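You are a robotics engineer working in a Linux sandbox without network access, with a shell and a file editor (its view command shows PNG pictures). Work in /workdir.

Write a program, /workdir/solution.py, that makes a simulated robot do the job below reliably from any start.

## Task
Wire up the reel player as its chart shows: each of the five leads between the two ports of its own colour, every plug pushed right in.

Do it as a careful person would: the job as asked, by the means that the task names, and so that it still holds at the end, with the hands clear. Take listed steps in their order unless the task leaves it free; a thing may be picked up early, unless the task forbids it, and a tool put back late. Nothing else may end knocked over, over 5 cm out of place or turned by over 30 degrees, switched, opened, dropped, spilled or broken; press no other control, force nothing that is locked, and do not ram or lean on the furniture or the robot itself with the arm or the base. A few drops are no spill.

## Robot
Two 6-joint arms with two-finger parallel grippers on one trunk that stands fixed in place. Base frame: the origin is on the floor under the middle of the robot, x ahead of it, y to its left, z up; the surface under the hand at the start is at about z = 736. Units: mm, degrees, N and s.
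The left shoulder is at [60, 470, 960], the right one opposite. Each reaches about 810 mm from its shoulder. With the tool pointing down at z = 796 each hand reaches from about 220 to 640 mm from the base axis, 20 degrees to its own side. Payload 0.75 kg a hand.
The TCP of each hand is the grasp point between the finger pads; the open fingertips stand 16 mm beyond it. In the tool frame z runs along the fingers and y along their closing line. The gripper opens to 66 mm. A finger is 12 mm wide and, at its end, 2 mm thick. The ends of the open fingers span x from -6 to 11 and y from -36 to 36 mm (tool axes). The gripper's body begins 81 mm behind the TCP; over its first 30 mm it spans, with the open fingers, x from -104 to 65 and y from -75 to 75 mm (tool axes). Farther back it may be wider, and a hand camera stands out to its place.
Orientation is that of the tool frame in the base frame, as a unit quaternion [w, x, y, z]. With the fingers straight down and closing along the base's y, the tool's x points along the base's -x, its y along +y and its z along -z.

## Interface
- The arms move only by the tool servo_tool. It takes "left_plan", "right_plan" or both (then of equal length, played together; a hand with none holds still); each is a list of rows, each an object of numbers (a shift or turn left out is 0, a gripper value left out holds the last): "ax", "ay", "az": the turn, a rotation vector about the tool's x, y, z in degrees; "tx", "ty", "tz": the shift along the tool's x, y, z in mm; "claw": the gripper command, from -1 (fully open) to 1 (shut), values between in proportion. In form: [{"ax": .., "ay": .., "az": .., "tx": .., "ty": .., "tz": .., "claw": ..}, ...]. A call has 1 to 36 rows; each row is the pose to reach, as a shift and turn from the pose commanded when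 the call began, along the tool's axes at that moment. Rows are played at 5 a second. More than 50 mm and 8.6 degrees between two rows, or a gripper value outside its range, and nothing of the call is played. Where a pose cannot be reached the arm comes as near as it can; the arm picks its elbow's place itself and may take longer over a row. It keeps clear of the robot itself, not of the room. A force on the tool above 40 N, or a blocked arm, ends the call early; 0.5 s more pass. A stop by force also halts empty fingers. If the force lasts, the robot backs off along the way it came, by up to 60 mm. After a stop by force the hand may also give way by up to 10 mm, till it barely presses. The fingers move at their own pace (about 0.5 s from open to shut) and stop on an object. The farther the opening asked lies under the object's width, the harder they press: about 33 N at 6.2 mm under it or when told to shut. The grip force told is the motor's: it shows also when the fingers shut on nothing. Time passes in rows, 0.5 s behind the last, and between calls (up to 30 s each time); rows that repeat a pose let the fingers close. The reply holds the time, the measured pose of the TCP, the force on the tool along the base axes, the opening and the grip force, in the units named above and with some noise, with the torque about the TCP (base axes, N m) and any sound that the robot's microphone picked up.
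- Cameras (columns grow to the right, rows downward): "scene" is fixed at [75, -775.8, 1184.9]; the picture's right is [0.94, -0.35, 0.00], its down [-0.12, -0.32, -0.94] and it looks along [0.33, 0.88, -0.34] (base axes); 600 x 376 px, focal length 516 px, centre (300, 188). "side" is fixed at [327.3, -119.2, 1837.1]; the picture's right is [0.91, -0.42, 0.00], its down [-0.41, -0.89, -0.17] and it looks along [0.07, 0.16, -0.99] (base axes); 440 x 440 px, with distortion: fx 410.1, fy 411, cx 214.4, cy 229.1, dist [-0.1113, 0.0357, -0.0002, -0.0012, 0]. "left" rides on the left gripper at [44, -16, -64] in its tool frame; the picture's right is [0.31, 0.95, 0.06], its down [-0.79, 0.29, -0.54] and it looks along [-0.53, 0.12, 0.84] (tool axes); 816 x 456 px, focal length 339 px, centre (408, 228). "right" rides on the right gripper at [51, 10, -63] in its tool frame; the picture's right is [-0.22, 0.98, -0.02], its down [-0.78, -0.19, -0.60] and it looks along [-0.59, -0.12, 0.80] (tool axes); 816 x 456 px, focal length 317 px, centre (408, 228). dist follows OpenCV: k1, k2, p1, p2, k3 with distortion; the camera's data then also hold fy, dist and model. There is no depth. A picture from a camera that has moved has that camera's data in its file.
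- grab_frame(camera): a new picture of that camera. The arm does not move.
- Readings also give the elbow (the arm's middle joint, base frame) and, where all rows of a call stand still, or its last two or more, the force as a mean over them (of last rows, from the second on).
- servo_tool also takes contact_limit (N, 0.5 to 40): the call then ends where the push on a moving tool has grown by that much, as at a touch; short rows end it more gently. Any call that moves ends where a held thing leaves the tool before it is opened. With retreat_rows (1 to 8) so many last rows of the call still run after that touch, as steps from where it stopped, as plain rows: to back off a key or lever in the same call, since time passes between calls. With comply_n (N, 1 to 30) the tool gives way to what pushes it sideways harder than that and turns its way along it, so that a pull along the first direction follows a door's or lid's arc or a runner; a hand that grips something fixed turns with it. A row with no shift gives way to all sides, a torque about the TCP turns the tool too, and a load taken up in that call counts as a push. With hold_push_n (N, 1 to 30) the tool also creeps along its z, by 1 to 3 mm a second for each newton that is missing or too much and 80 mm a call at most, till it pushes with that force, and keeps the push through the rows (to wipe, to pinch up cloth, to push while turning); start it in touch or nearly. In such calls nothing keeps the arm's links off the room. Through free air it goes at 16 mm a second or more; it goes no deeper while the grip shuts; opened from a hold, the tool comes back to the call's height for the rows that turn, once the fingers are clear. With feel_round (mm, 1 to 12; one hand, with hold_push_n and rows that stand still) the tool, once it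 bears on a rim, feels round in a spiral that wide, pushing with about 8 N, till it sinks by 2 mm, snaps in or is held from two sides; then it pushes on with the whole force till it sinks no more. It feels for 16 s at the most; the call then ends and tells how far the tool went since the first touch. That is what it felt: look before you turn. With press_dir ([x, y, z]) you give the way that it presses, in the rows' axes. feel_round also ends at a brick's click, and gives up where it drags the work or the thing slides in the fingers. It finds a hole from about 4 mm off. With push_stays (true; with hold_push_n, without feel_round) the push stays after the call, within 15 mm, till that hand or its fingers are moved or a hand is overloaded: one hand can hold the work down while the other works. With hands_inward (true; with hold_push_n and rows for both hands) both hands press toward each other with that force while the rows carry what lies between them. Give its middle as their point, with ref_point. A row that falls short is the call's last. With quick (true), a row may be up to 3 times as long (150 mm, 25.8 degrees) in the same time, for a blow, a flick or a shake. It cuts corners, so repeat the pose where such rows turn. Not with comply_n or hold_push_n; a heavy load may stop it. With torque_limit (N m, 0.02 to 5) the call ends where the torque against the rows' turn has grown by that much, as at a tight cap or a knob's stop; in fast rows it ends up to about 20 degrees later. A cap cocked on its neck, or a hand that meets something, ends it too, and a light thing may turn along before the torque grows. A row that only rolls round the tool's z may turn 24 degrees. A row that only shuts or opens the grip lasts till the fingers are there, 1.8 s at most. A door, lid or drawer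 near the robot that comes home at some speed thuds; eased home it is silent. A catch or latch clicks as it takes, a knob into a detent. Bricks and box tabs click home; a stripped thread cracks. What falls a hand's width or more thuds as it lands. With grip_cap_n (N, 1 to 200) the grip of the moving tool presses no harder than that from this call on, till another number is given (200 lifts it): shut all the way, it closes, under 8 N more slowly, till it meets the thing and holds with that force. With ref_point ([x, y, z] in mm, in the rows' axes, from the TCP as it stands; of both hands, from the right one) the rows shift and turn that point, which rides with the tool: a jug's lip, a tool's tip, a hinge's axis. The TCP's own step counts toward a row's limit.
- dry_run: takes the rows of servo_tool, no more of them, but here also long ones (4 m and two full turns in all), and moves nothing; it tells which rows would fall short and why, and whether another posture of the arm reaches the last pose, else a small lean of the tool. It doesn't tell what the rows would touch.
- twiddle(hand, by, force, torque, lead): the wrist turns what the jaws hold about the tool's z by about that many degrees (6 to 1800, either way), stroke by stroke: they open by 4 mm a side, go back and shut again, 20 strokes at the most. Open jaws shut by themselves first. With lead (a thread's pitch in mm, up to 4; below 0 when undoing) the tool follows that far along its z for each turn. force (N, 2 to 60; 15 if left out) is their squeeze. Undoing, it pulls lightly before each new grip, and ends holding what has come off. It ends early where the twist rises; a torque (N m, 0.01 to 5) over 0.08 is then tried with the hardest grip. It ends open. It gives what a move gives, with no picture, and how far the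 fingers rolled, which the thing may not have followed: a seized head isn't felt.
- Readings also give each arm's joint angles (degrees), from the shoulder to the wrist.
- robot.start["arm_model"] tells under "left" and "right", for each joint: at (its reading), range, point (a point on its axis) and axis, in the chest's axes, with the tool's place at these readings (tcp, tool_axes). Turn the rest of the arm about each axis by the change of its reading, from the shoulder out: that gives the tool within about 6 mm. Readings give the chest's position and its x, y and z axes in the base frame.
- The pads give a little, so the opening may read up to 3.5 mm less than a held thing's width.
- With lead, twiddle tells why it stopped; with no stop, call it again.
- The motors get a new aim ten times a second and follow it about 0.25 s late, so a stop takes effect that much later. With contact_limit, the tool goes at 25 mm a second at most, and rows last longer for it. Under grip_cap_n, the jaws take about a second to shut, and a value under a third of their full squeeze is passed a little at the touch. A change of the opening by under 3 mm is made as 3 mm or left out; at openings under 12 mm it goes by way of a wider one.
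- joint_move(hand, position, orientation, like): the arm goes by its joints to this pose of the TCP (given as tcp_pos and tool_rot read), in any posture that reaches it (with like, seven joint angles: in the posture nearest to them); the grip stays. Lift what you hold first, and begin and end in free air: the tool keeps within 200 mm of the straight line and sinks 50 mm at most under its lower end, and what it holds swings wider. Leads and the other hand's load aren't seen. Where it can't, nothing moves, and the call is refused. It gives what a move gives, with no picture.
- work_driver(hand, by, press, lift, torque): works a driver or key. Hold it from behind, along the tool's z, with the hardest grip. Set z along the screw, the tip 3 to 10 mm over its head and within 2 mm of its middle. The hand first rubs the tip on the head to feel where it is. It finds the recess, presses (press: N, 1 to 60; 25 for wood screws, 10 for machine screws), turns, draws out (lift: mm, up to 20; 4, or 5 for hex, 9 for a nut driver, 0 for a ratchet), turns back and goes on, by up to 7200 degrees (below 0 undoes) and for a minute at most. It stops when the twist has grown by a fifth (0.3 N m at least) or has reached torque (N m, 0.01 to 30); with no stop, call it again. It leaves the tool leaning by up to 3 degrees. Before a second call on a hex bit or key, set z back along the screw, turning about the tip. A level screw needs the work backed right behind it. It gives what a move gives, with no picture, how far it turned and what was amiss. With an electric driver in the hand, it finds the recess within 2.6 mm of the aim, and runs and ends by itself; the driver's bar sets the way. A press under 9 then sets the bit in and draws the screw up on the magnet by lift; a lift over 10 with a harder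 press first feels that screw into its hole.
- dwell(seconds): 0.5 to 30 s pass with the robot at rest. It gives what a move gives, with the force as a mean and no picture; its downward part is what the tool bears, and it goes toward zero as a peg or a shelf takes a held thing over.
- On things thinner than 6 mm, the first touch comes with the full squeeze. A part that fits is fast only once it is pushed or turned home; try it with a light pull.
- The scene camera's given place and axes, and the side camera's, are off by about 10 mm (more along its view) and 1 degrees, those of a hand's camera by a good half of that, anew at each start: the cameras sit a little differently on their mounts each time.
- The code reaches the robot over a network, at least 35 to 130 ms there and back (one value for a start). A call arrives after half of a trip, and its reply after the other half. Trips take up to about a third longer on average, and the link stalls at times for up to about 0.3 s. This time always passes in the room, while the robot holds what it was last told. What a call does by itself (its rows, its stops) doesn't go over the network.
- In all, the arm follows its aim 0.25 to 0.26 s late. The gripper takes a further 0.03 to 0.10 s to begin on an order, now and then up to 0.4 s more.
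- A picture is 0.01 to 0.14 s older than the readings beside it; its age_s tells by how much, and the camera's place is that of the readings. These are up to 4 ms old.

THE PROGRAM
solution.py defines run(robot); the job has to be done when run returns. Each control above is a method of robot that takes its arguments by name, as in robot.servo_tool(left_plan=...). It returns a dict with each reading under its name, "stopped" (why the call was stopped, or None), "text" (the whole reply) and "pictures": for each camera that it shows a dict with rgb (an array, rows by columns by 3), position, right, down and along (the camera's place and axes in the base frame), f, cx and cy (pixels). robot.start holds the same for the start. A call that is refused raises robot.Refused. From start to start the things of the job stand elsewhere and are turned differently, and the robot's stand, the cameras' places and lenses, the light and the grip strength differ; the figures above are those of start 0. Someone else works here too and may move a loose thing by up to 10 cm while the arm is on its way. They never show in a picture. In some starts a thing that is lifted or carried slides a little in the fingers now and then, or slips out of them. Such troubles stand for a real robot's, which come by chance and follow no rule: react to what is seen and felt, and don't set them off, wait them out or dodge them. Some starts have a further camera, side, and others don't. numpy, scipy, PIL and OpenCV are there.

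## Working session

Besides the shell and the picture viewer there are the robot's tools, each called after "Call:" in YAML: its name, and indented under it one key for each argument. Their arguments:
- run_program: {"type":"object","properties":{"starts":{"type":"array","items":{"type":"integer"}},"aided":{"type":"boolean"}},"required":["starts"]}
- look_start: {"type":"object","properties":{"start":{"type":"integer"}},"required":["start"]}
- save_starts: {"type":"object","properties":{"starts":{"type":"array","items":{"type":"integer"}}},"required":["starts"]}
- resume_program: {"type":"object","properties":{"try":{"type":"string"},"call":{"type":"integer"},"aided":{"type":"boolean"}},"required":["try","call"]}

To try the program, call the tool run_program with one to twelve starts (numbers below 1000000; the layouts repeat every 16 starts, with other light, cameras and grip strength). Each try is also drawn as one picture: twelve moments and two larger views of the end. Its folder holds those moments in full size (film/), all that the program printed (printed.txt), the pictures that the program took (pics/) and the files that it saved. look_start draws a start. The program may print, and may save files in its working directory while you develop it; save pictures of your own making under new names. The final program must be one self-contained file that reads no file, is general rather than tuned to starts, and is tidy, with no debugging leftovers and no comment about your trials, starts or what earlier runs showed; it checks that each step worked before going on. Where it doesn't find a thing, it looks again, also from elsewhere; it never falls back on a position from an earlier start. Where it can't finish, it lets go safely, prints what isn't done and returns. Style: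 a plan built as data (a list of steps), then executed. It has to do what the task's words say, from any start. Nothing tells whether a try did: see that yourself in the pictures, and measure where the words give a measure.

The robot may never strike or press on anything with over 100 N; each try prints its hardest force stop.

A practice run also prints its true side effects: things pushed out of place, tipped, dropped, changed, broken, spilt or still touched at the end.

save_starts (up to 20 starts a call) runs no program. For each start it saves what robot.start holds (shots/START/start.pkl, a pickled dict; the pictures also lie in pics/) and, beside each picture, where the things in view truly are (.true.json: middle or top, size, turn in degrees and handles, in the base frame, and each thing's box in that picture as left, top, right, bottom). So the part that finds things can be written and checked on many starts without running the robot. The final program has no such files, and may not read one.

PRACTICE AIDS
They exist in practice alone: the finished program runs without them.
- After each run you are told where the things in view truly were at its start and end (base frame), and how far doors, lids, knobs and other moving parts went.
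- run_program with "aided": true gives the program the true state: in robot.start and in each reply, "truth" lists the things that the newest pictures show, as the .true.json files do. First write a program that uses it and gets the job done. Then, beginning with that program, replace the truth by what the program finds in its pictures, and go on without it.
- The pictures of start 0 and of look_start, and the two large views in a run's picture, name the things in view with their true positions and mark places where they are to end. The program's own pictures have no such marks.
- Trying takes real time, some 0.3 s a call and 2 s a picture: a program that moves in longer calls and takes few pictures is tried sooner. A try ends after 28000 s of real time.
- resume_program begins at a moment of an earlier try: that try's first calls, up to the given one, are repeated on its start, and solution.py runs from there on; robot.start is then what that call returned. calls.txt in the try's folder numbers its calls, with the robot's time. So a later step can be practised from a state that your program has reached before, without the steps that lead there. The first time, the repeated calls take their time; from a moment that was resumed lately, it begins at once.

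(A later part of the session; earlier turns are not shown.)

```bash
cd /workdir && cat src/10_geometry.py src/20_pictures.py src/40_plugs.py src/45_spotting.py
```

```text
import contextlib
import copy
import itertools
from dataclasses import dataclass, field

import cv2
import numpy as np
from scipy import ndimage
from scipy.optimize import least_squares
from scipy.spatial import ConvexHull
from scipy.spatial.transform import Rotation

# ---------------------------------------------------------------- geometry
# Poses are 4 x 4 matrices in millimetres; joint angles are in radians.


def pose(place=(0, 0, 0), yaw=0.0, pitch=0.0, roll=0.0):
    """A pose from a place and angles in degrees; a positive pitch raises its x axis."""
    result = np.eye(4)
    result[:3, :3] = Rotation.from_euler("ZYX", [yaw, -pitch, roll], degrees=True).as_matrix()
    result[:3, 3] = place
    return result


def angles(frame):
    """Yaw, pitch and roll of a pose, as pose() takes them."""
    return Rotation.from_matrix(frame[:3, :3]).as_euler("ZYX", degrees=True) * [1, -1, 1]


FINGERS_DOWN = np.diag([-1.0, 1.0, -1.0, 1.0])


def tool_pose(place, yaw=0.0, pitch=0.0, roll=0.0):
    """The tool with its fingers down; a positive pitch points them ahead."""
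    return pose(place, yaw, pitch, roll) @ FINGERS_DOWN


def screw(step):
    """The pose made of a shift and a rotation vector."""
    result = np.eye(4)
    result[:3, :3] = cv2.Rodrigues(np.array(step[3:], float))[0]
    result[:3, 3] = step[:3]
    return result


def unscrew(frame):
    return np.r_[frame[:3, 3], Rotation.from_matrix(frame[:3, :3]).as_rotvec()]


def between(first, second):
    """The second pose, seen from the first."""
    return np.linalg.solve(first, second)


def carry(frame, points):
    return np.asarray(points) @ frame[:3, :3].T + frame[:3, 3]


def within(frame, points):
    return (np.asarray(points) - frame[:3, 3]) @ frame[:3, :3]


def raised(frame, height):
    return pose((0, 0, height)) @ frame


def level(frame):
    return pose(frame[:3, 3], angles(frame)[0])


def distance(first, second):
    return np.linalg.norm(first[:3, 3] - second[:3, 3])


def unit(vectors):
    return vectors / (np.linalg.norm(vectors, axis=-1, keepdims=True) + 1e-12)


def softened(errors, tolerance):
    """Errors in a form whose squares grow only slowly beyond the tolerance, so that outliers don't rule a fit."""
    return np.sign(errors) * tolerance * np.sqrt(np.log1p((errors / tolerance) ** 2))


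def pose_from_axes(place, axes):
    left, _, right = np.linalg.svd(np.transpose(axes))
    result = pose(place)
    result[:3, :3] = left @ right
    return result


def straight_line(start, end, spacing=12.0):
    """Poses on the straight way from start to end, without the start."""
    step = unscrew(between(start, end))
    count = 1 + int(max(np.linalg.norm(step[:3]), 300 * np.linalg.norm(step[3:])) / spacing)
    return [start @ screw(step * k / count) for k in range(1, count + 1)]


class Chain:
    """The kinematics of one arm."""

    def __init__(self, model, chest):
        self.moving = [k for k, (low, high) in enumerate(model["range"]) if high > low]
        self.zero = np.radians(model["at"])[self.moving]
        self.limits = np.radians(model["range"])[self.moving]
        self.points = np.array(model["point"])[self.moving] + chest
        self.axes = unit(np.array(model["axis"])[self.moving])
        self.tool = pose_from_axes(np.add(model["tcp"], chest), model["tool_axes"])
        self.root = np.eye(4)
        self.hinges = np.zeros((6, 4, 4))
        self.hinges[:, :3, :3] = np.cross(np.eye(3), self.axes[:, None])
        self.hinges[:, :3, 3] = np.cross(self.points, self.axes)

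    def corrected(self, correction):
        """The chain with offsets on its six readings, and with a shift and turn of its tool and of its shoulder."""
        chain = copy.copy(self)
        chain.zero, chain.tool = self.zero - correction[:6], self.tool @ screw(correction[6:12])
        chain.root = pose(self.points[0]) @ screw(correction[12:]) @ pose(-self.points[0])
        return chain

    def links(self, joints):
        turn = (joints - self.zero)[..., None, None]
        steps = np.eye(4) + np.sin(turn) * self.hinges + (1 - np.cos(turn)) * (self.hinges @ self.hinges)
        return list(itertools.accumulate(np.moveaxis(steps, -3, 0), np.matmul, initial=self.root))[1:]

    def forward(self, joints):
        return self.links(joints)[-1] @ self.tool

    def jacobian(self, joints):
        links = self.links(joints)
        tcp = carry(links[-1], self.tool[:3, 3])
        axes = np.array([link[:3, :3] @ axis for link, axis in zip(links, self.axes)])
        arms = np.array([tcp - carry(link, point) for link, point in zip(links, self.points)])
        return np.hstack([np.cross(axes, arms), axes]).T

    def inverse(self, goal, joints):
        """The joints near the given ones that reach the goal, with elbow and wrist bent down, or None."""
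        joints = joints.copy()
        for _ in range(30):
            tool = self.forward(joints)
            error = (unscrew(between(tool, goal)).reshape(2, 3) @ tool[:3, :3].T).ravel()
            step = np.linalg.lstsq(self.jacobian(joints), error, rcond=None)[0]
            joints += step / max(1.0, abs(step).max() / 0.4)
            joints[[2, 4]] = np.maximum(joints[[2, 4]], 0.03)
            if abs(step).max() < 1e-4:
                joints[[3, 5]] = (joints[[3, 5]] + np.pi) % (2 * np.pi) - np.pi
                return joints if np.all((joints > self.limits[:, 0]) & (joints < self.limits[:, 1])) else None
        return None
# ---------------------------------------------------------------- pictures


def told_camera(picture):
    return pose_from_axes(picture["position"], [picture["right"], picture["down"], picture["along"]])


class View:
    """A picture of a hand camera, with the arm's joints and opening at that moment."""

    def __init__(self, arm, picture):
        self.arm, self.opening = arm, arm.opening
        self.rgb = np.asarray(picture["rgb"])
        self.focal = picture["f"]
        self.centre = np.array([picture["cx"], picture["cy"]]) - 0.5
        exact = arm.chain.inverse(told_camera(picture) @ np.linalg.inv(arm.told_mount), arm.joints)
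        self.joints = arm.joints if exact is None else exact

    @property
    def tool(self):
        return self.arm.model.forward(self.joints)

    @property
    def camera(self):
        return self.tool @ self.arm.mount

    def pixels(self, points):
        """Where points, given in the camera's own frame, lie in the picture."""
        return self.centre + self.focal * points[..., :2] / np.maximum(points[..., 2:], 1.0)

    def rays(self, pixels):
        return unit(np.insert((pixels - self.centre) / self.focal, 2, 1.0, axis=-1))

    def shows(self, pixels, margin=3):
        return np.all((pixels > margin) & (pixels < np.array(self.rgb.shape[1::-1]) - 1 - margin), axis=-1)


def blurred(image, width):
    return cv2.GaussianBlur(image.astype(np.float32), (0, 0), width)


def sample(image, pixels):
    if image.ndim == 3:
        return np.stack([sample(image[..., k], pixels) for k in range(image.shape[2])], axis=-1)
    return ndimage.map_coordinates(image, [pixels[..., 1], pixels[..., 0]], np.float32, order=1, mode="nearest")


def outline(corners, spacing=3.0):
    """Points along the convex hull of pixels: their shares of each corner, and their outward normals."""
    hull = cv2.convexHull(corners.astype(np.float32), returnPoints=False).ravel()
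    sides = corners[np.roll(hull, -1)] - corners[hull]
    ends = np.r_[0, np.cumsum(np.linalg.norm(sides, axis=1) + 1e-9)]
    count = int(np.clip(ends[-1] / spacing, 8, 400))
    marks = (np.arange(count) + 0.5) * ends[-1] / count
    side = np.searchsorted(ends, marks) - 1
    part = ((marks - ends[side]) / np.diff(ends)[side])[:, None]
    pick = np.eye(len(corners))
    return (1 - part) * pick[hull[side]] + part * pick[np.roll(hull, -1)[side]], unit(sides[side, ::-1] * [1, -1])


def find_edges(image, pixels, normals, reach, either=0.0):
    """How far along each normal the clearest near rise lies, and its strength; a fall counts by the share either."""
    marks = np.arange(-reach - 1, reach + 1.1, 0.5)
    profile = sample(image, pixels[:, None] + marks[:, None] * normals[:, None])
    rise = profile[:, 2:] - profile[:, :-2]
    rise = np.maximum(rise, -either * rise)
    before, middle, after = rise[:, :-2], rise[:, 1:-1], rise[:, 2:]
    marks = marks[2:-2]
    peaks = np.where((middle >= before) & (middle > after), np.maximum(middle, 0), 0)
    best = np.arange(len(pixels)), np.argmax(peaks * np.exp(-(marks / reach) ** 2), axis=1)
    bend = np.minimum(before - 2 * middle + after, -1e-6)[best]
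    return marks[best[1]] + np.clip(0.25 * (before - after)[best] / bend, -0.25, 0.25), peaks[best]
# ---------------------------------------------------------------- plugs
# A plug's frame lies in the front face of its body, with x along the metal tip. Pushed home, it is the port's frame.

# Sides of the body; its length, width and height; the boot's length and diameters; the tip's length, width and height.
SOUND_PLUG = (6, (26.7, 11.8, 11.8), (12.2, 8.25, 5.85), (13.0, 3.25, 3.25))
PLUG_SIZES = {
    "white": SOUND_PLUG,
    "yellow": (4, (28.8, 20.1, 11.0), (9.7, 7.8, 5.85), (8.7, 14.0, 4.5)),
    "blue": (4, (28.7, 16.2, 9.45), (9.7, 7.6, 5.9), (8.7, 12.0, 4.5)),
    "green": (8, (26.6, 12.1, 12.1), (12.2, 8.2, 5.8), (8.8, 5.0, 5.0)),
    "red": SOUND_PLUG,
}
CHROMA = {"red": (1, -0.6, -0.4), "yellow": (0.4, 0.6, -1), "green": (-0.6, 1, -0.4), "blue": (-1, 0, 1)}
DEGREES = np.repeat([1, np.pi / 180], 3)
SCATTER = np.vstack([np.zeros(6), np.random.default_rng(0).normal(size=(3000, 6))])


def polygon(sides, width):
    turns = (np.arange(sides) + 0.5) * 2 * np.pi / sides
    return np.c_[np.sin(turns), np.cos(turns)] * width / 2


def rectangle(width, height, rounding):
    return polygon(12, 2 * rounding) + np.sign(polygon(12, 1)) * [width / 2 - rounding, height / 2 - rounding]


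def solid(*sections):
    """The corners of a convex part, from pairs of a place along x and the section there."""
    return np.vstack([np.insert(section, 0, x, axis=1) for x, section in sections])


def bevelled(length, section, bevel):
    end = section * (1 - bevel / section.max(axis=0))
    return solid((-length, end), (bevel - length, section), (-bevel, section), (0, end))


def inside(corners, pixels, margin):
    faces = ConvexHull(corners, qhull_options="QJ").equations
    return (pixels @ faces[:, :2].T + faces[:, 2]).max(axis=1) < margin


def warmth(rgb):
    return np.log(rgb + 0.02) @ np.float32([0.5, 0.5, -1])


def paleness(rgb):
    """The white lead is both lighter and warmer than the table."""
    return np.log(rgb.mean(axis=-1) + 0.02) + 2.5 * warmth(rgb)


@dataclass
class Match:
    """A plug's pose, the share of its visible outline that the pictures bear out, and the share that is visible."""
    frame: np.ndarray
    support: float = 0.0
    visible: float = 0.0


class PlugKind:
    """The plugs of one lead: body, boot, first bit of cable and metal tip."""

    def __init__(self, colour, scale):
        sides, (length, width, height), (boot, thick, thin), (tip, tip_width, tip_height) = PLUG_SIZES[colour]
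        if sides == 4:
            body, blade = bevelled(length, rectangle(width, height, 1.2), 0.7), rectangle(tip_width, tip_height, 0.3)
            metal = solid((0, blade), (tip, blade))
        else:
            body, pin = bevelled(length, polygon(sides, width), 0.4), polygon(12, tip_width)
            metal = solid((0, pin), (tip - 0.7, pin), (tip, 0.7 * pin))
        self.parts = [scale * part for part in (
            body, solid((-length, polygon(16, thick)), (-length - boot, polygon(16, thin))),
            solid((-length - boot, polygon(12, 4.2)), (-length - boot - 10, polygon(12, 4.2))), metal)]
        self.colour, self.round, self.tip = colour, sides > 4, tip * scale
        self.length, self.width, self.height = np.ptp(self.parts[0], axis=0)
        self.middle, self.section = pose((-self.length / 2, 0, 0)), polygon(sides, self.width)

    def believes(self, match):
        return match.visible > 0.4 and match.support > (0.64 if self.colour == "white" else 0.7)

    def edge_image(self, view):
        """The picture in a form that rises on the way out of such a plug."""
        rgb = blurred(view.rgb, 0.8) / view.arm.tint
        if self.colour == "white":
            return -rgb.mean(axis=2) * (1 + 2 * np.clip(warmth(rgb / 150), -0.05, 0.1))
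        return -rgb @ np.float32(CHROMA[self.colour])

    def creases(self, eye):
        """Points on the edges between those faces of the body that are turned to the eye, and their directions."""
        front, back = solid((0, self.section)), solid((-self.length, self.section))
        middles = (front + np.roll(front, 1, axis=0)) / 2
        facing = (unit(eye - middles) * unit(middles)).sum(axis=1) > 0.2
        end = back if eye[0] < 0 else front
        edges = np.vstack([np.c_[front, back][facing & np.roll(facing, -1)], np.c_[end, np.roll(end, 1, axis=0)][facing]])
        return edges.reshape(-1, 2, 3)

    def outline(self, view, in_tool):
        """The visible points of the edges in the plug's frame, their normals in the picture,
        how far each may as well be a fall as a rise, and the share of the points that is visible."""
        in_camera = between(view.arm.mount, in_tool)
        corners = [view.pixels(carry(in_camera, part)) for part in self.parts]
        white, found = self.colour == "white", []

        def add(points, normals, either, part):
            pixels = view.pixels(carry(in_camera, points))
            covered = np.any([inside(corners[other], pixels, 1) for other in {0, 1, 2} - {part}], axis=0)
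            found.append(np.c_[points, normals, np.full(len(points), either)][~covered])

        for part in (0, 1, 3) if white else (0, 1):
            shares, normals = outline(corners[part], 2.0)
            add(shares @ self.parts[part], -normals if part == 3 else normals, 0.5 * white, part)
        for edge in self.creases(within(in_camera, (0, 0, 0))) if white else ():
            along = np.subtract(*view.pixels(carry(in_camera, edge)))
            points = np.linspace(*edge, 3 + int(min(np.linalg.norm(along), 200) / 6))[1:-1]
            add(points, np.tile(unit(along[::-1] * [1, -1]), (len(points), 1)), 1.0, 0)
        found = np.vstack(found)
        places = carry(in_camera, found[:, :3])
        seen = view.shows(view.pixels(places)) & ~behind_fingers(view, carry(view.arm.mount, 0.95 * places))
        return found[seen, :3], found[seen, 3:5], found[seen, 5], seen.sum() / max(len(seen), 1)

    def fit(self, views, guess, spread, held=False):
        """The plug near the guess, which may be off by about spread (mm, degrees); if held, in the tool's frame."""
        images = [self.edge_image(view) for view in views]
        tools = [np.eye(4) if held else view.tool for view in views]
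        middles = [between(tool @ view.arm.mount, guess @ self.middle) for view, tool in zip(views, tools)]
        spread = spread * DEGREES

        def frame(change):
            return guess @ self.middle @ screw(change * spread) @ np.linalg.inv(self.middle)

        def project(k, points, changes):
            steps = np.atleast_2d(changes) * spread
            turned = within(self.middle, points) @ Rotation.from_rotvec(-steps[:, 3:]).as_matrix()
            return views[k].pixels(carry(middles[k], turned + steps[:, None, :3]))

        def outlines(change):
            return [self.outline(view, between(tool, frame(change))) for view, tool in zip(views, tools)]

        def search(change, width, gap):
            changes, contrasts = change + width * SCATTER, [np.zeros((len(SCATTER), 1))]
            for k, (points, normals, either, _) in enumerate(outlines(change)):
                few = slice(0, None, 1 + len(points) // 50)
                pixels, step = project(k, points[few], changes), gap * normals[few]
                rise = np.tanh((sample(images[k], pixels + step) - sample(images[k], pixels - step)) / 30)
                contrasts.append(np.maximum(rise, -either[few] * rise))
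            return changes[np.argmax(np.hstack(contrasts).mean(axis=1) - 0.003 * (changes ** 2).sum(axis=1))]

        def refine(change):
            for reach in (5, 3, 2, 2):
                found, edges = outlines(change), []
                for k, (points, normals, either, _) in enumerate(found):
                    pixels = project(k, points, change)[0]
                    shift, strength = find_edges(images[k], pixels, normals, reach, either[:, None])
                    edges.append((k, points, normals, pixels + shift[:, None] * normals, strength))
                strength = np.concatenate([edge[-1] for edge in edges])
                if len(strength) < 12:
                    return Match(guess)
                weights = np.clip((strength - 3) / 5, 0, 1)

                def gaps(change):
                    return np.concatenate([((project(k, points, change)[0] - seen) * normals).sum(axis=1)
                                           for k, points, normals, seen, _ in edges])

                def misfit(change):
                    return np.r_[softened(weights * gaps(change), reach / 3), change]

                change = least_squares(misfit, change, max_nfev=8).x
            support = np.mean(weights * np.exp(-gaps(change) ** 2))
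            return Match(frame(change), support, max(visible for *_, visible in found))

        starts = np.zeros(6), search(search(np.zeros(6), 1.0, 4.0), 0.35, 2.0)
        return max(map(refine, starts), key=lambda match: match.support)
# ---------------------------------------------------------------- spotting loose plugs

BODY = np.array([-18.0, 0, 0])  # the middle of a plug's body and boot


def plan_view(view, places):
    """The colours that a picture shows at these places, with the table near 1, and where it shows them at all."""
    in_camera = within(view.camera, places)
    pixels = view.pixels(in_camera)
    shown = view.shows(pixels) & (in_camera[..., 2] > 20) & ~behind_fingers(view, within(view.tool, places), 0.5)
    rgb = sample(blurred(view.rgb, 0.7), pixels) / view.arm.tint
    return rgb / (np.percentile(rgb[shown], 65) + 1 if shown.any() else 1), shown


def has_colour(rgb, colour):
    hue, saturation = hue_and_saturation(rgb)
    if colour == "white":
        return (saturation < 0.3) & (rgb.max(axis=-1) > 0.3)
    return (hue_distance(hue, colour) < 24) & (saturation > 0.42) & (rgb.max(axis=-1) > 0.12)


def lead_mask(rgb, colour):
    """From 0 to 1: where a plan view of 1 mm shows a lead of this colour."""
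    if colour != "white":
        return np.float32(has_colour(rgb, colour))
    pale = np.where(hue_and_saturation(rgb)[1] < 0.3, paleness(blurred(rgb, 0.7)), -0.1)
    disc = cv2.getStructuringElement(cv2.MORPH_ELLIPSE, (21, 21))
    return np.tanh(cv2.morphologyEx(pale, cv2.MORPH_TOPHAT, disc) / 0.15) * has_colour(rgb, colour)


def likeness(kind, rgb, shown):
    """For each cell of a plan view of 1 mm: how much it looks like a plug's front, and the plug's yaw."""
    mask = blurred(lead_mask(rgb, kind.colour) * shown, 0.8)
    bright = blurred(np.log(rgb.max(axis=2) + 0.1), 0.8)
    cells = np.argwhere(ndimage.maximum_filter(ndimage.minimum_filter(mask, 5), 9) > 0.4)
    half, body, boot = kind.width / 2, np.linspace(3 - kind.length, -2, 4), [-kind.length - 7, -kind.length - 12]
    yaws, values = np.arange(0, 360, 8), []
    for yaw in yaws:
        def probe(image, along, across):
            steps = np.rint(np.array(list(itertools.product(along, across))) @ pose(yaw=-yaw)[:2, :2]).astype(int)
            return image[tuple(np.clip(cells[:, None] + steps, 0, np.array(shown.shape) - 1).T)].mean(axis=0)

        value = (0.7 * probe(mask, body, [2.5 - half, 0, half - 2.5]) + 0.3 * probe(mask, boot, [0])
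                 - 0.6 * probe(mask, body, [-half - 4, half + 4]) - 0.4 * probe(mask, boot, [-7, 7])
                 - 0.5 * probe(mask, [7, 11], [-1, 1]))
        if kind.colour == "white":
            pin = np.minimum(probe(bright, [8, 11], [-5, 5]), probe(bright, body, [0])) - probe(bright, [8, 11], [0])
            value *= 0.5 + 0.5 * np.tanh(pin / 0.2)
        values.append(value)
    score, heading = np.zeros((2, *shown.shape))
    score[tuple(cells.T)], heading[tuple(cells.T)] = np.max(values, axis=0), yaws[np.argmax(values, axis=0)]
    return score, heading


def filled(view, kind, frame):
    """The share of a plug's body that has the lead's colour in the picture."""
    points = carry(frame, list(itertools.product(np.linspace(2 - kind.length, -2, 12), (-3, 0, 3), [1])))
    rgb = sample(view.rgb, view.pixels(within(view.camera, points))) / view.arm.tint
    seen = ~behind_fingers(view, within(view.tool, points))
    return np.sum(seen & has_colour(rgb / 150, kind.colour)) / max(seen.sum(), 1)


def distinct(matches):
    """The best of each heap of matches that lie on the same plug, the best first."""
    kept = []
    for match in sorted(matches, key=lambda match: -match.support * (2 + match.visible)):
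        if all(np.linalg.norm(carry(match.frame, BODY) - carry(other.frame, BODY)) > 20 for other in kept):
            kept.append(match)
    return kept


def spot_plugs(view, kind, table, centre, reach):
    """The plugs of one kind that lie on the table within reach of the centre, as far as one picture tells."""
    grid = np.moveaxis(np.mgrid[-reach:reach, -reach:reach], 0, -1) + centre[:2]
    places = np.insert(grid, 2, table + kind.height / 2, axis=2)
    score, yaws = likeness(kind, *plan_view(view, places))
    matches = []
    for _ in range(10 if kind.colour == "white" else 6):
        cell = np.unravel_index(score.argmax(), score.shape)
        if score[cell] < 0.35:
            break
        match = kind.fit([view], pose(places[cell], yaws[cell]), (2.5, 1.5, 1.5, 8, 2, 4))
        if kind.believes(match) and filled(view, kind, match.frame) > 0.6:
            matches.append(match)
        score[np.linalg.norm(places - places[cell], axis=2) < 10] = 0
    return distinct(matches)
```

```bash
cd /workdir && cat off.py d5.py d7.py d8.py ed.py build.py sm lg show.py mkres.py; ls dev; cat dev/*.py | head -120
```

```text
"""offline access: everything of src/ plus logs of tries"""
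import build,sys,pickle,json,glob,time
open('/workdir/_lib.py','w').write(build.source())
import _lib
from _lib import *
from kin import load
from mont import mont
np.set_printoptions(precision=2,suppress=True,linewidth=200)
_lib.dbg=print
class Stub:
    def __init__(s,st): s.start=st
def views(d):
    L=load(d);r=Stub(L[1][1].get('start',L[0][2]));A={h:Arm(r,h) for h in('left','right')};V=[];n=0
    for name,kw,o in L:
        n+=name not in('note','start')
        if 'left_tcp_pos' in o:
            for a in A.values(): a.read(o)
        if name=='grab_frame' and kw['camera'] in A:
            p=dict(o['pictures'][kw['camera']]);p['rgb']=cv2.imread(o['file'])[...,::-1].copy();V.append(View(A[kw['camera']],p));V[-1].truth=o.get('truth');V[-1].n=n
    return A,V
def bgr(v,g=.75): return np.ascontiguousarray((255*(v.rgb[...,::-1]/255)**g).astype('u1'))
def crop(v,px,size=120,z=3,c=None,col=(0,255,0)):
    c=np.round((px.min(0)+px.max(0))/2 if c is None else c)-size//2
    im=cv2.warpAffine(bgr(v),np.array([[z,0,-c[0]*z],[0,z,-c[1]*z]],float),(int(size*z),int(size*z)),flags=cv2.INTER_CUBIC)
    for p in px: cv2.circle(im,tuple(np.round((p-c)*z*16).astype(int).tolist()),8,col,-1,cv2.LINE_AA,4)
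    return np.ascontiguousarray(im[::-1,::-1])
def cal(d):
    A,V=views(d);N={}
    for n,k,o in load(d):
        if n=='note' and 'cal' in k: N=k
    for a,(c,m,t) in zip(A.values(),N['cal']): a.correction,a.mount,a.tint,a.model=c,m,t,a.chain.corrected(c)
    return A,{v.n:v for v in V},N,{c:PlugKind(c,N['scale']) for c in COLOURS}
def overlay(v,K,F,size=130,z=3,held=False):
    T=F if held else between(v.tool,F);P=K.outline(v,T)[0];C=between(v.arm.mount,T)
    return crop(v,v.pixels(carry(C,P)),size,z,c=v.pixels(carry(C,(-14,0,0))))
def job(d):
    A,V,N,K=cal(d);J=Job.__new__(Job);L=load(d);J.__init__(Stub(L[0][2]));J.arms=list(A.values());J.bench=Bench([Port(*p) for p in N['ports']]);J.hands=[Hand(a,J.bench) for a in J.arms]
    return J,V
def six(F): return np.r_[F[:3,3],angles(F)]
_lib.six=six
def brief(b,ms): return ' '.join('(%.0f %.0f %.0f | %.2f %.2f)'%(*six(between(b.row,m.frame))[[0,1,3]],m.support,m.visible) for m in ms)
_lib.brief=brief
from off import *
J,V=job('runs/019_start4')
for i in (5,6,8):
  p=J.bench.ports[i]
  for q in J.bench.ports: q.taken=q is not p
  for h in J.hands:
   for roll in (0,15,30,45):
    out=[]
    for pitch in range(15,56,10):
        g=Grip(h,J.bench.kinds[p.colour],pitch,-13);T=p.frame@pose(roll=-h.arm.side*roll)@g.tool(np.eye(4));q=h.arm.model.inverse(T,h.arm.chain.zero)
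        if q is None: out.append('         -         ');continue
        Jc=h.arm.model.jacobian(q);Ji=np.linalg.inv(Jc);K=Ji.T@np.diag(1/GIVE)@Ji
        noise=np.linalg.norm(K[:2]*[.65,.65,.65,.003,.003,.003])
        out.append('%3.0f/%3.0f/%3.0f/%3.0f/%3.0f'%(h.arm.drag(T,p.frame[:3,0]),noise,h.arm.ease(T),h.clearance(T,g.opening),Jc[:3,0]@p.frame[:3,0]))
    if '/' in ''.join(out): print(i,h.arm.name[0],'%2d'%roll,' | '.join(out))
from off import *
def helds(d):
    A,V,N,K=cal(d);n=0
    for name,kw,o in load(d):
        n+=name not in('note','start')
        if name=='note' and 'held' in kw: yield n,V[n],K[kw['held'][0]],kw['held'][1]
def covered(view,kind,held):
    points=carry(held,lattice(np.linspace(3-kind.length,-3,14),np.linspace(-.25,.25,4)*kind.width,[.45*kind.height]).reshape(-1,3))
    seen=~behind_fingers(view,points);px=view.pixels(within(view.arm.mount,points[seen]))
    rgb=sample(blurred(view.rgb,1),px)/view.arm.tint
    hue,sat=hue_and_saturation(rgb)
    ok=(sat<.4) if kind.colour=='white' else (hue_distance(hue,kind.colour)<24)&(sat>.42)
    return 1-ok.mean(),px
if __name__=='__main__':
  ims=[];L=[]
  for d in sorted(glob.glob('runs/'+sys.argv[1]+'*')):
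    last=-99;out=[]
    for n,v,k,H in helds(d):
        if n-last>15:
            c,px=covered(v,k,H);out.append('%d%s:%.2f'%(n,k.colour[0],c));ims.append(crop(v,px[:0],110,1,c=px.mean(0)));L.append('%d %.2f'%(n,c))
        last=n
    print(d,*out)
  mont(ims,12,'v/m.png',1,L)
from off import *
for r,c,a,b,tk in(('019_start0','red',660,706,[0,1,2,3,4,5,6,7,8]),('019_start9','green',698,717,[0,1,2,3,4,6,7,9])):
    J,V=job('runs/'+r)
    for i in tk: J.bench.ports[i].taken=True
    t=time.time()
    for n in V:
        if a<=n<=b: print(n,brief(J.bench,J.bench.loose_plugs(V[n],c)),end='; ')
    print(time.time()-t)
def sub(f,*pairs):
    p='/workdir/src/'+f;s=open(p).read()
    for a,b in zip(pairs[::2],pairs[1::2]):
        assert s.count(a)==1,(f,s.count(a),a)
        s=s.replace(a,b)
    open(p,'w').write(s)
def block(f,start,end,new):
    p='/workdir/src/'+f;s=open(p).read();assert s.count(start)==1,(f,start);i=s.index(start);j=s.index(end,i+1) if end else len(s)
    open(p,'w').write(s[:i]+new+s[j:])
"""build.py -> clean solution.py; build.py dev [extra...] -> with #DBG lines and logging"""
import glob,sys,re
def source(debug=True):
    s='\n\n'.join(open(f).read().rstrip('\n')+'\n' for f in sorted(glob.glob('/workdir/src/*.py')))
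    return s if debug else ''.join(l for l in s.splitlines(True) if '#DBG' not in l)
if __name__=='__main__':
    a=sys.argv[1:]
    open('/workdir/solution.py','w').write(source(bool(a))+''.join('\n\n'+open(f'/workdir/dev/{x}.py').read() for x in (['rec']+[x for x in a if x!='dev'] if a else [])))
#!/bin/bash
# summary of runs
for r in "$@"; do d=$(ls -d /workdir/runs/${r}*); for e in $d; do echo "== $e $(tail -1 $e/dbg.txt)"; cat $e/printed.txt; grep -E "SETBACK|STOPPED|RELAY|False" $e/dbg.txt | cut -c1-130; done; done
#!/bin/bash
# lg RUN from to
awk -v a=$2 -v b=$3 '{n=substr($1,2)+0} n>=a && n<=b' /workdir/runs/$1*/dbg.txt | cut -c1-170
"""show.py RUN cols scale n1 n2 ... : pictures by my call numbers (nearest at or before n); negative scale = central crop"""
import sys,cv2,numpy as np
from kin import load
from mont import mont
F={};n=0
for name,kw,o in load('runs/'+sys.argv[1]):
    n+=name not in('note','start')
    if name=='grab_frame': F[n]=o['file']
ims=[];L=[];sc=float(sys.argv[3])
for x in sys.argv[4:]:
    k=max(k for k in F if k<=int(x));i=cv2.imread(F[k]);hand='left' in F[k] or 'right' in F[k]
    if hand: i=i[::-1,::-1]
    if hand and sc<0: i=i[:400,208:608]
    ims.append(np.ascontiguousarray((255*(i/255)**.8).astype('u1')));L.append(k)
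mont(ims,int(sys.argv[2]),'v/m.png',abs(sc),L)
"""mkres.py RUN CALL -> dev/state.py : calibration and aims at that moment"""
import sys,base64
from off import *
L=load(glob.glob('runs/'+sys.argv[1]+'*')[0]);N=int(sys.argv[2]);st=L[0][2];A={h:Arm(Stub(st),h) for h in('left','right')};n=0;notes={}
for name,kw,o in L:
    n+=name not in('note','start')
    if n>N: break
    if name=='note': notes.update(kw)
    if name=='joint_move':
        w,x,y,z=kw['orientation'];A[kw['hand']].aim=pose_from_axes(kw['position'],Rotation.from_quat([x,y,z,w]).as_matrix().T)
    for h,a in A.items():
        if h+'_plan' in kw:
            r=kw[h+'_plan'][-1];a.aim=a.aim@screw(np.array([r.get(k,0) for k in("tx","ty","tz","ax","ay","az")])*DEGREES)
notes.update(aims=[a.aim for a in A.values()],start={k:v for k,v in st.items() if k!='truth'})
open('dev/state.py','w').write('import base64\nSTATE=pickle.loads(base64.b64decode(%r))\n'%base64.b64encode(pickle.dumps(notes)).decode()+'''
def restore(robot):
    now=robot.start;robot=Rec(robot);robot.start=STATE['start'];job=Job(robot);REC.note(**STATE)
    for a,(c,m,t),aim in zip(job.arms,STATE['cal'],STATE['aims']):
        a.correction,a.mount,a.tint,a.model=c,m,t,a.chain.corrected(c);a.read(now if 'left_tcp_pos' in now else robot.dwell(seconds=.5));a.goal=a.joints;a.aim=aim
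    job.bench=Bench([Port(*p) for p in STATE['ports']]);job.hands=[Hand(a,job.bench) for a in job.arms]
    for p,t in zip(job.bench.ports,STATE.get('taken',())): p.taken=p.clicked=t
    job.loose=STATE.get('loose',job.loose)
    return robot,job
''')
e1.py
e2.py
e3.py
e4.py
e5.py
e6.py
e7.py
e8.py
e9.py
pk.py
rec.py
rock.py
setup.py
state.py
def run(robot):
    robot=Rec(robot)
    arms=[Arm(robot,h) for h in('left','right')]
    def P(a,x,y,z,yaw,pitch,roll): return tool_pose((x,a.side*y,z),a.side*yaw,pitch,a.side*roll)
    for a in arms: a.swing(P(a,330,330,1000,0,0,0));robot.grab_frame(camera=a.name)
    for a in arms:
        for p in [(350,260,930,10,15,0),(380,250,890,-30,25,-15),(370,170,900,25,35,15),(400,110,880,20,40,-20),(370,130,960,-5,5,0),(400,60,880,-30,35,15),(400,0,880,-10,45,0),(420,120,850,0,45,0),(420,270,860,10,25,10)]:
            a.swing(P(a,*p),rest=2);robot.grab_frame(camera=a.name)
            dbg(np.degrees(a.joints-a.goal),a.tool[:3,3]-P(a,*p)[:3,3])
        a.swing(P(a,340,150,830,0,0,0),rest=2);robot.grab_frame(camera=a.name)
        for w in (44,22,12): a.play([a.aim]*4,w);robot.grab_frame(camera=a.name)
        a.swing(P(a,400,60,880,0,35,0),66)
        for k in range(14):
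            g=P(a,420+2*k,60,880,0,35,0);a.move(g)
            dbg('line',np.degrees(a.joints-a.goal),a.tool[:3,3]-g[:3,3],a.force)
        a.swing(P(a,330,330,1000,0,0,0))
def run(robot):
    robot=Rec(robot);arms,ports,V=setup(robot);T=tplugs(V)
    for c in COLOURS:
        t=min([t for t in T if c in t['name']],key=lambda t:abs(t['centre'][0]-410)+abs(t['centre'][1])/10)
        a=arms[t['centre'][1]<0];F=pose(t['centre'],t['yaw']+90);low=t['foot_top_z'][0]-t['centre'][2]+1.5
        pitch=20 if abs(F[1,3])>250 else 35
        G=F@grip(pitch,low);dbg(c,t,a.name)
        a.swing(raised(G,110),66,rest=2);look(a)
        for dy,p,r,h in((0,0,0,15),(45,35,0,25),(-45,35,0,25),(0,pitch,25,35),(0,pitch,-25,35)):
            g=raised(F@pose(yaw=dy,roll=r)@grip(p,low),h)
            q=a.model.inverse(g,a.goal)
            if q is None or q[2]<.6 or q[4]<.3: dbg('skip',dy,r);continue
            a.move(g,rest=2);look(a)
        a.move(raised(G,25),36,rest=2);look(a)
        a.move(raised(G,4),36,pace=8,rest=1);dbg('err',within(F,a.tool[:3,3])-within(F,G[:3,3]),a.force)
        a.trim+=a.goal-a.joints
        a.move(G,36,pace=8,rest=1);dbg('err',within(F,a.tool[:3,3])-within(F,G[:3,3]),a.force);look(a)
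        a.play([a.aim]*3,0);dbg('shut',a.opening,a.squeeze,within(F,a.tool[:3,3])-within(F,G[:3,3]),a.force);look(a)
        a.move(raised(G,45),rest=2);v=look(a);dbg('up',a.opening,[x for x in v.truth if x['name']==t['name']],a.reply['text'][-200:])
        robot.grab_frame(camera='scene')
        a.move(raised(G,2),rest=1);a.play([a.aim]*3,36);a.trim*=0
        a.move(raised(G,110));a.swing(P(a,330,330,1000,0,0,0),66)
def run(robot):
    robot=Rec(robot);arms=[Arm(robot,h) for h in('left','right')];rng=np.random.default_rng(0)
    for a in arms: a.swing(P(a,330,330,1000,0,0,0))
    for a,p in zip(arms,((480,60,870,0,38,0),(480,260,870,0,20,0))):
        G0=P(a,*p);a.swing(G0,rest=2)
        for nm,pat in(('alt10',np.linspace(2,.5,10)*(-1)**np.arange(10)),('dbl12',np.repeat(np.linspace(1.6,.5,6)*(-1)**np.arange(6),2)),('alt20',np.linspace(2,.7,20)*(-1)**np.arange(20)),('dbl24',np.repeat(np.linspace(1.8,.5,12)*(-1)**np.arange(12),2)),('push',None)):
            for t in range(3):
                G=pose(rng.normal(size=3)*8)@G0;a.trim*=0;a.move(G,rest=1);E=[np.linalg.norm(a.tool[:3,3]-G[:3,3])];lead=SAG+STICK*a.heading;hd=a.heading.copy()
                for it in range(4 if pat is not None else 9):
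                    if pat is not None:
                        a.play([a.chain.forward(a.goal+SAG+a.trim+STICK*w) for w in np.r_[pat,0]]);a.trim+=(a.goal-a.joints)*(1 if it==0 else .7)
                    else:
                        e=a.goal-a.joints;m=abs(e)>np.radians(.03);lead=lead+m*(e+(np.sign(e)!=np.sign(hd))*np.sign(e)*STICK*1.2);hd=np.where(m,np.sign(e),hd);a.play([a.chain.forward(a.goal+lead)])
                    E.append(np.linalg.norm(a.tool[:3,3]-G[:3,3]))
                e=np.degrees(a.joints-a.goal);q=a.tool[:3,3];a.read(robot.dwell(seconds=2));d1=np.linalg.norm(a.tool[:3,3]-q);a.play([a.aim]*3)
                dbg(nm,np.array(E),e,'dwell %.2f still %.2f'%(d1,np.linalg.norm(a.tool[:3,3]-q)))
        a.swing(P(a,330,330,1000,0,0,0))
def run(robot):
    robot=Rec(robot);arms,ports,V=setup(robot);k=np.linalg.norm(ports[2].frame[:3,3]-ports[6].frame[:3,3])/176;table=ports[4].frame[2,3]-38.5*k
    kinds={c:PlugKind(c,k) for c in COLOURS};L=survey(arms,kinds,table);dbg(k,{c:[six(f)[[0,1,3]] for f in L[c]] for c in L})
    for c,pi,side in(('yellow',1,1),('green',8,-1),('red',9,-1),('blue',7,-1),('white',2,-1)):
        K=kinds[c];port=ports[pi];F=max(L[c],key=lambda f:side*f[1,3])
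        a,pitch=max(itertools.product(arms,range(15,51,5)),key=lambda x:min(ease(x[0],f@grip(K,x[1])) for f in(F,port.frame))-abs(x[1]-25)/5);g=grip(K,pitch);dbg(c,a.name,pitch,'tip',K.tip)
        H=pick(a,K,F,pitch);H=sight(a,K,port,H,g);Hi=np.linalg.inv(H);tip=carry(H,[K.tip,0,0])
        def at(d): return port.frame@pose((d-K.tip,0,0))@Hi
        def rep(t): dbg(' ',t,within(port.frame,carry(a.tool,tip)),angles(between(port.frame,a.tool@H)),a.force@port.frame[:3,:3],extra(a.reply))
        a.move(at(-14),pace=8);a.move(at(-8),pace=3);a.trim+=.7*(a.goal-a.joints);a.move(at(-4),pace=3);a.trim+=.5*(a.goal-a.joints);rep(-4)
        try:
            for d in(-1,2,6,10,14,18,22,26):
                a.move(at(d),pace=2);rep(d)
                if 'click' in a.reply['text'] or d-within(port.frame,carry(a.tool,tip))[0]>11: break
        except Setback as e: rep(e)
        v=look(a);m=K.fit([v],H,(2,.3,2,12 if K.round else 1,4,.5),True);dbg(' held',six(g@m.frame),m.support)
        a.goal=a.joints.copy();a.heading*=0;a.trim*=0;a.follow([a.goal]);a.play([a.aim]*3,K.width+14);look(a)
        a.move(port.frame@pose((-15,0,30))@Hi,rest=2);look(a);a.move(port.frame@pose((-40,0,110))@Hi);a.swing(P(a,330,330,1000,0,0,0),66)
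def run(robot):
    robot=Rec(robot);arms=[Arm(robot,h) for h in('left','right')]
    np.set_printoptions(formatter={'float':lambda x:'%.2f'%x})
    for a in arms: a.swing(a.mirrored(*PARKED))
    a=arms[0];G=a.mirrored(470,70,870,0,38,0);a.swing(G)
    for i in range(3): a.move(pose((-8,0,0))@G);a.move(G)
    C=a.chain.forward(a.joints+SAG);a.play([C]*3)
    for nm,amp,rows in(('still',0,[1]),('t',.003,[1]),('t',.04,[1]),('t',.2,[1]),('t',.45,[1]),('t5rows',.45,[-.6,-.2,.2,.6,1]),('t+still',.45,[1,1,1,1]),('back',1,[1,0]),('back',2,[1,0]),('r',.02,[1])):
        X=[]
        for i in range(16):
            s=(-1)**i if nm!='back' else 1
            a.play([C@(pose(yaw=s*amp*r) if nm=='r' else pose((0,s*amp*r,0))) for r in rows])
            X.append(np.r_[a.tool[:3,3],a.force,a.reply['left_wrist_torque'],np.degrees(a.joints)])
        X=np.array(X);dbg(nm,amp,(X[2:]-X[:-2]).std(0)/1.414)
def run(robot):
    robot,job=restore(robot);a=job.arms[0];h=Hand(a,job.kinds['blue'],35,job.table);h.held=between(h.grip,pose((-2.3,-.3,.7),-.3,-.3,.5));S=job.ports[4].frame@pose((0,.4,.3))
    def rep(t): dbg(t,h.tip(S),angles(between(S,a.tool@h.held)),a.force@S[:3,:3],extra(a.reply))
    rep('start')
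    d=S[:3,0]@a.tool[:3,:3]
    a.read(robot.servo_tool(left_plan=[{'tx':0}]*5,hold_push_n=15,feel_round=3,press_dir=d.tolist()));rep('feel');print(a.reply['text'],[k for k in a.reply])
    h.measure_hold();rep('after')
    a.read(robot.servo_tool(left_plan=[{'tx':0}]*10,hold_push_n=25,press_dir=d.tolist()));rep('push')
    h.measure_hold();rep('after')
def run(robot):
    robot=Rec(robot);arms=[Arm(robot,h) for h in('left','right')]
    np.set_printoptions(formatter={'float':lambda x:'%.2f'%x})
    for a in arms: a.swing(a.mirrored(*PARKED))
    for a,G in((arms[0],(490,20,880,0,38,0)),(arms[1],(470,280,870,0,18,0))):
        G=a.mirrored(*G);a.swing(G);a.move(G)
        q0=a.joints+SAG
        for j in range(6):
            amp=[.6,1.8,1.2,.9,.9,.9][j]
            for s in np.r_[np.linspace(0,1,5),np.linspace(1,-1,11)[1:],np.linspace(-1,1,11)[1:],0]:
                q=q0.copy();q[j]+=np.radians(amp*s)
                a.play([a.chain.forward(q)]*7)
        a.swing(a.mirrored(*PARKED))
def pin(a,G):
    x,y,z,w=Rotation.from_matrix(G[:3,:3]).as_quat()
    a.read(a.robot.joint_move(hand=a.name,position=G[:3,3].tolist(),orientation=[w,x,y,z]));a.start_afresh();a.aim=G
def run(robot):
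    robot=Rec(robot);arms=[Arm(robot,h) for h in('left','right')];rng=np.random.default_rng(1)
    for a in arms: pin(a,a.mirrored(*PARKED))
    dbg([l for l in a.reply['text'].split('\n') if not l.startswith(('left_','right_','chest'))])
    for a in arms:
        for G in((330,300,950,0,0,0),(490,20,880,0,38,0),(470,280,870,0,18,0),(470,120,870,0,35,0),(380,200,830,20,30,0),(480,380,870,0,15,0)):
            G=a.mirrored(*G);q0=a.chain.inverse(G,a.chain.zero);a.play(straight_line(a.aim,G,20))
            for k in range(8):
```

```bash
cd /workdir && export OPENBLAS_NUM_THREADS=1 && cat dev/rec.py && cat src/25_fingers.py | head -40 && sed -n 1,30p src/30_ports.py && sed -n 1,30p src/35_calibration.py && ./sm 019
```

```text
import pickle, time
np.set_printoptions(precision=2,suppress=True,linewidth=200)
class Rec:
    def __init__(s,robot):
        global REC
        REC=s;s._r=robot;s.start=robot.start;s.Refused=robot.Refused;s.f=open('log.pkl','wb');s.t=open('dbg.txt','w');s.n=0;s.time=0;s.put('start',{},robot.start)
    def put(s,name,kw,o):
        s.time=o.get('time_s',s.time)
        o=dict(o);o['pictures']={c:{k:v for k,v in p.items() if k!='rgb'} for c,p in o.get('pictures',{}).items()}
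        pickle.dump((name,kw,o),s.f);s.f.flush()
    def note(s,**kw): pickle.dump(('note',kw,{}),s.f);s.f.flush()
    def __getattr__(s,name):
        def call(**kw):
            o=getattr(s._r,name)(**kw);s.n+=1;s.put(name,kw,o);return o
        return call
def dbg(*a):
    print(f'[{REC.n} {REC.time:.0f}s]',*a,file=REC.t,flush=True)
def six(F): return np.r_[F[:3,3],angles(F)]
np.set_printoptions(formatter={'float':lambda x:'%.1f'%x},legacy='1.25')
def brief(b,ms): return ' '.join('(%.0f %.0f %.0f | %.2f %.2f)'%(*six(between(b.row,m.frame))[[0,1,3]],m.support,m.visible) for m in ms)
# ---------------------------------------------------------------- the fingers in the picture

FINGER_MIDDLE, FINGER_END, FINGER_HALF_WIDTH = 3.6, 16.0, 5.0
FINGER = np.array([(FINGER_MIDDLE + sign * x, y, z) for sign in (1, -1) for x, y, z in (
    (FINGER_HALF_WIDTH, 0, FINGER_END), (FINGER_HALF_WIDTH, 1.6, FINGER_END), (21.7, 4.55, -30), (13.6, 22.7, -30))])
FINGER_FACES = np.unique(ConvexHull(FINGER).equations.round(3), axis=0)
FINGER_FACES = FINGER_FACES[FINGER_FACES[:, 2] > -0.9]  # left open toward the hand


def fingers(opening):
    """The corners of both fingers' ends in the tool frame."""
    return [(FINGER + [0, opening / 2, 0]) * [1, side, 1] for side in (1, -1)]


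def behind_fingers(view, points, margin=0.0):
    """Which points, given in the tool frame, the fingers hide from the camera."""
    hidden = np.zeros(points.shape[:-1], bool)
    for side in (1, -1):
        eye, far = ((place * [1, side, 1] - [0, view.opening / 2, 0]) @ FINGER_FACES[:, :3].T
                    + FINGER_FACES[:, 3] - margin for place in (view.arm.mount[:3, 3], points))
        crossing = eye / (eye - far + 1e-9)
        hidden |= np.where(far < eye, crossing, 0).max(axis=-1) < np.where(far >= eye, crossing, 1).min(axis=-1)
    return hidden


def finger_outlines(view, mount):
    points, normals = [], []
    for finger in fingers(view.opening):
        shares, outward = outline(view.pixels(within(mount, finger)))
        along = shares @ FINGER
        near_tip = (along[:, 1] < 9) & (along[:, 2] > -15)
        points.append(shares[near_tip] @ finger)
        normals.append(outward[near_tip])
    return np.vstack(points), np.vstack(normals)


def locate_camera(views, told_mount):
    """The camera's pose on the tool, from the dark fingers at several openings; None if they don't fit."""
    greys = [blurred(view.rgb.mean(axis=2), 0.7) for view in views]
    shifts = np.array(list(itertools.product(np.arange(-15, 16, 1.5), np.arange(-15, 16, 1.5), np.arange(-27, 28, 3))))
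# ---------------------------------------------------------------- ports

COLOURS = ("white", "yellow", "blue", "green", "red")
HUES = {"red": 0, "yellow": 48, "green": 135, "blue": 215}
WINDOW = np.array([25.0, 17.1])  # the dark panel inside a port's coloured frame
WINDOW_CORNERS = np.array([(-1, 1), (1, 1), (1, -1), (-1, -1)]) / 2
PORT_PITCH, PORT_HEIGHT = 44.0, 38.5  # all sizes are nominal; the pitch of the ports on the player tells their scale


def hue_and_saturation(rgb):
    hsv = cv2.cvtColor(np.reshape(rgb, (-1, 1, 3)).astype(np.float32), cv2.COLOR_RGB2HSV).reshape(np.shape(rgb))
    return hsv[..., 0], hsv[..., 1]


def hue_distance(hue, colour):
    return abs((hue - HUES[colour] + 180) % 360 - 180)


def name_colour(rgb):
    hue, saturation = hue_and_saturation(rgb)
    return "white" if saturation < 0.33 else min(HUES, key=lambda colour: hue_distance(hue, colour))


def colour_cast(views):
    """A camera's tint, taken from the grey table that fills the part of its pictures before the fingers."""
    tint = np.median(np.vstack([view.rgb[:140:4, ::4].reshape(-1, 3) for view in views]), axis=0)
    return (tint / tint.mean()).astype(np.float32)


def window_corners(frame, size):
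# ---------------------------------------------------------------- calibration of the arms on the ports

CORRECTION_SPREAD = np.repeat([np.radians(1), np.radians(3), 0.5, np.radians(0.2), 2.0, np.radians(0.4)], 3)


@dataclass(eq=False)
class Port:
    """A socket. Its frame lies in its mouth, with x pointing in and z up."""
    colour: str
    frame: np.ndarray
    sightings: list = field(default_factory=list)
    taken: bool = False  # a plug sticks in it
    pressed: bool = False  # that plug has clicked, or has stood several firm pushes
    awkward: bool = False  # its plug could not be taken where it lies


def gather_ports(sightings):
    """The two places of each colour at which most sightings agree, from left to right."""
    ports = []
    for colour in COLOURS:
        left = [sighting for sighting in sightings if sighting.colour == colour]
        for _ in range(2):
            places = np.reshape([sighting.place for sighting in left], (-1, 3))
            gaps = np.linalg.norm(places[:, None] - places, axis=2)
            gaps = gaps[np.exp(-(gaps / 30) ** 2).sum(axis=1).argmax()] if left else gaps
            if np.sum(gaps < 55) >= 3:
                agreeing = list(itertools.compress(left, gaps < 55))
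                ports.append(Port(colour, pose(np.median(places[gaps < 55], axis=0)), agreeing))
                left = list(itertools.compress(left, gaps > 100))
    return sorted(ports, key=lambda port: -port.frame[1, 3])
== /workdir/runs/019_start0 [1316 1657s] STEP clear the hands
[705 888s] SETBACK no loose plug is to be seen
[750 952s] SETBACK no loose plug is to be seen
[795 1017s] SETBACK no loose plug is to be seen
[936 1188s] SETBACK the plug does not go into the port
[940 1197s]  STOPPED stopped in row 15 (right hand): the force on the tool passed its limit at 40 N (the readin
[1027 1309s] SETBACK the plug does not go into the port
[1120 1430s] SETBACK the plug does not go into the port
== /workdir/runs/019_start2 [993 1253s] STEP clear the hands
[294 385s]  RELAY left 20 -13 20 [-84.0 161.8 5.8 -0.0 -0.0 0.0]
[508 674s] SETBACK the plug does not go into the port
[774 1003s]  RELAY right 30 -34 22 [-64.0 -198.2 6.0 -0.0 -0.0 0.0]
[872 1122s]  STOPPED stopped in row 1 (left hand): the force on the tool passed its limit at 40 N (the readings
[897 1148s]  STOPPED stopped in row 1 (left hand): the force on the tool passed its limit at 40 N (the readings
[922 1173s]  STOPPED stopped in row 1 (left hand): the force on the tool passed its limit at 40 N (the readings
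== /workdir/runs/019_start4 [1242 1580s] STEP clear the hands
[508 649s]  STOPPED stopped in row 1 (left hand): the force on the tool passed its limit at 40 N (the readings
[533 676s]  STOPPED stopped in row 1 (left hand): the force on the tool passed its limit at 40 N (the readings
[559 703s]  STOPPED stopped in row 1 (left hand): the force on the tool passed its limit at 40 N (the readings
[585 729s]  STOPPED stopped in row 1 (left hand): the force on the tool passed its limit at 40 N (the readings
[609 755s]  STOPPED stopped in row 1 (left hand): the force on the tool passed its limit at 40 N (the readings
[632 780s]  STOPPED stopped in row 1 (left hand): the force on the tool passed its limit at 40 N (the readings
[637 787s] SETBACK the plug does not go right in
[659 808s]  PRESS red left 45 push 31 [-1.5 -2.2 -1.3] False
[681 832s]  STOPPED stopped in row 1 (left hand): the force on the tool passed its limit at 40 N (the readings
[734 896s]  RELAY right 20 -13 28 [-64.0 -63.7 5.6 0.0 -0.0 0.0]
[769 969s]  RELAY right 30 -13 25 [-104.0 -33.7 5.6 0.0 -0.0 0.0]
[867 1097s] SETBACK the plug does not go into the port
[1080 1384s] SETBACK the plug does not go into the port
[1142 1467s]  STOPPED stopped in row 1 (right hand): the force on the tool passed its limit at 40 N (the reading
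== /workdir/runs/019_start9 [999 1255s] STEP clear the hands
[628 774s] SETBACK the plug does not go into the port
[729 898s]  RELAY right 10 -13 19 [-84.0 -108.1 5.9 0.0 -0.0 0.0]
[776 968s]  STOPPED stopped in row 23 (right hand): the force on the tool passed its limit at 44 N (the readin
[778 969s] SETBACK stopped in row 23 (right hand): the force on the tool passed its limit at 44 N (the readings are from after the
[782 979s]  STOPPED stopped in row 11 (right hand): the force on the tool passed its limit at 40 N (the readin
```

```bash
cd /workdir && export OPENBLAS_NUM_THREADS=1 && python3 d7.py 019
```

```text
runs/019_start0 129r:0.00 191b:0.00 262b:0.00 321w:0.02 382y:0.00 443y:0.00 505w:0.52 569g:0.38 630g:0.00 888r:0.52 979r:0.50 1072r:0.43 1227r:0.00
runs/019_start2 131w:0.00 192r:0.00 251b:0.00 343y:0.00 404y:0.00 460w:0.52 551w:0.00 612r:0.00 671b:0.00 730g:0.12 821g:0.00
runs/019_start4 130b:0.00 191w:0.00 254w:0.50 313y:0.00 371y:0.00 432b:0.00 492r:0.00 819g:0.52 910g:0.45 969r:0.00 1032g:0.84 1124g:0.41
runs/019_start9 129r:0.00 187r:0.00 250b:0.00 313w:0.23 378w:0.02 440b:0.00 501y:0.00 561y:0.20 669y:0.00 849g:0.12 909g:0.00
```

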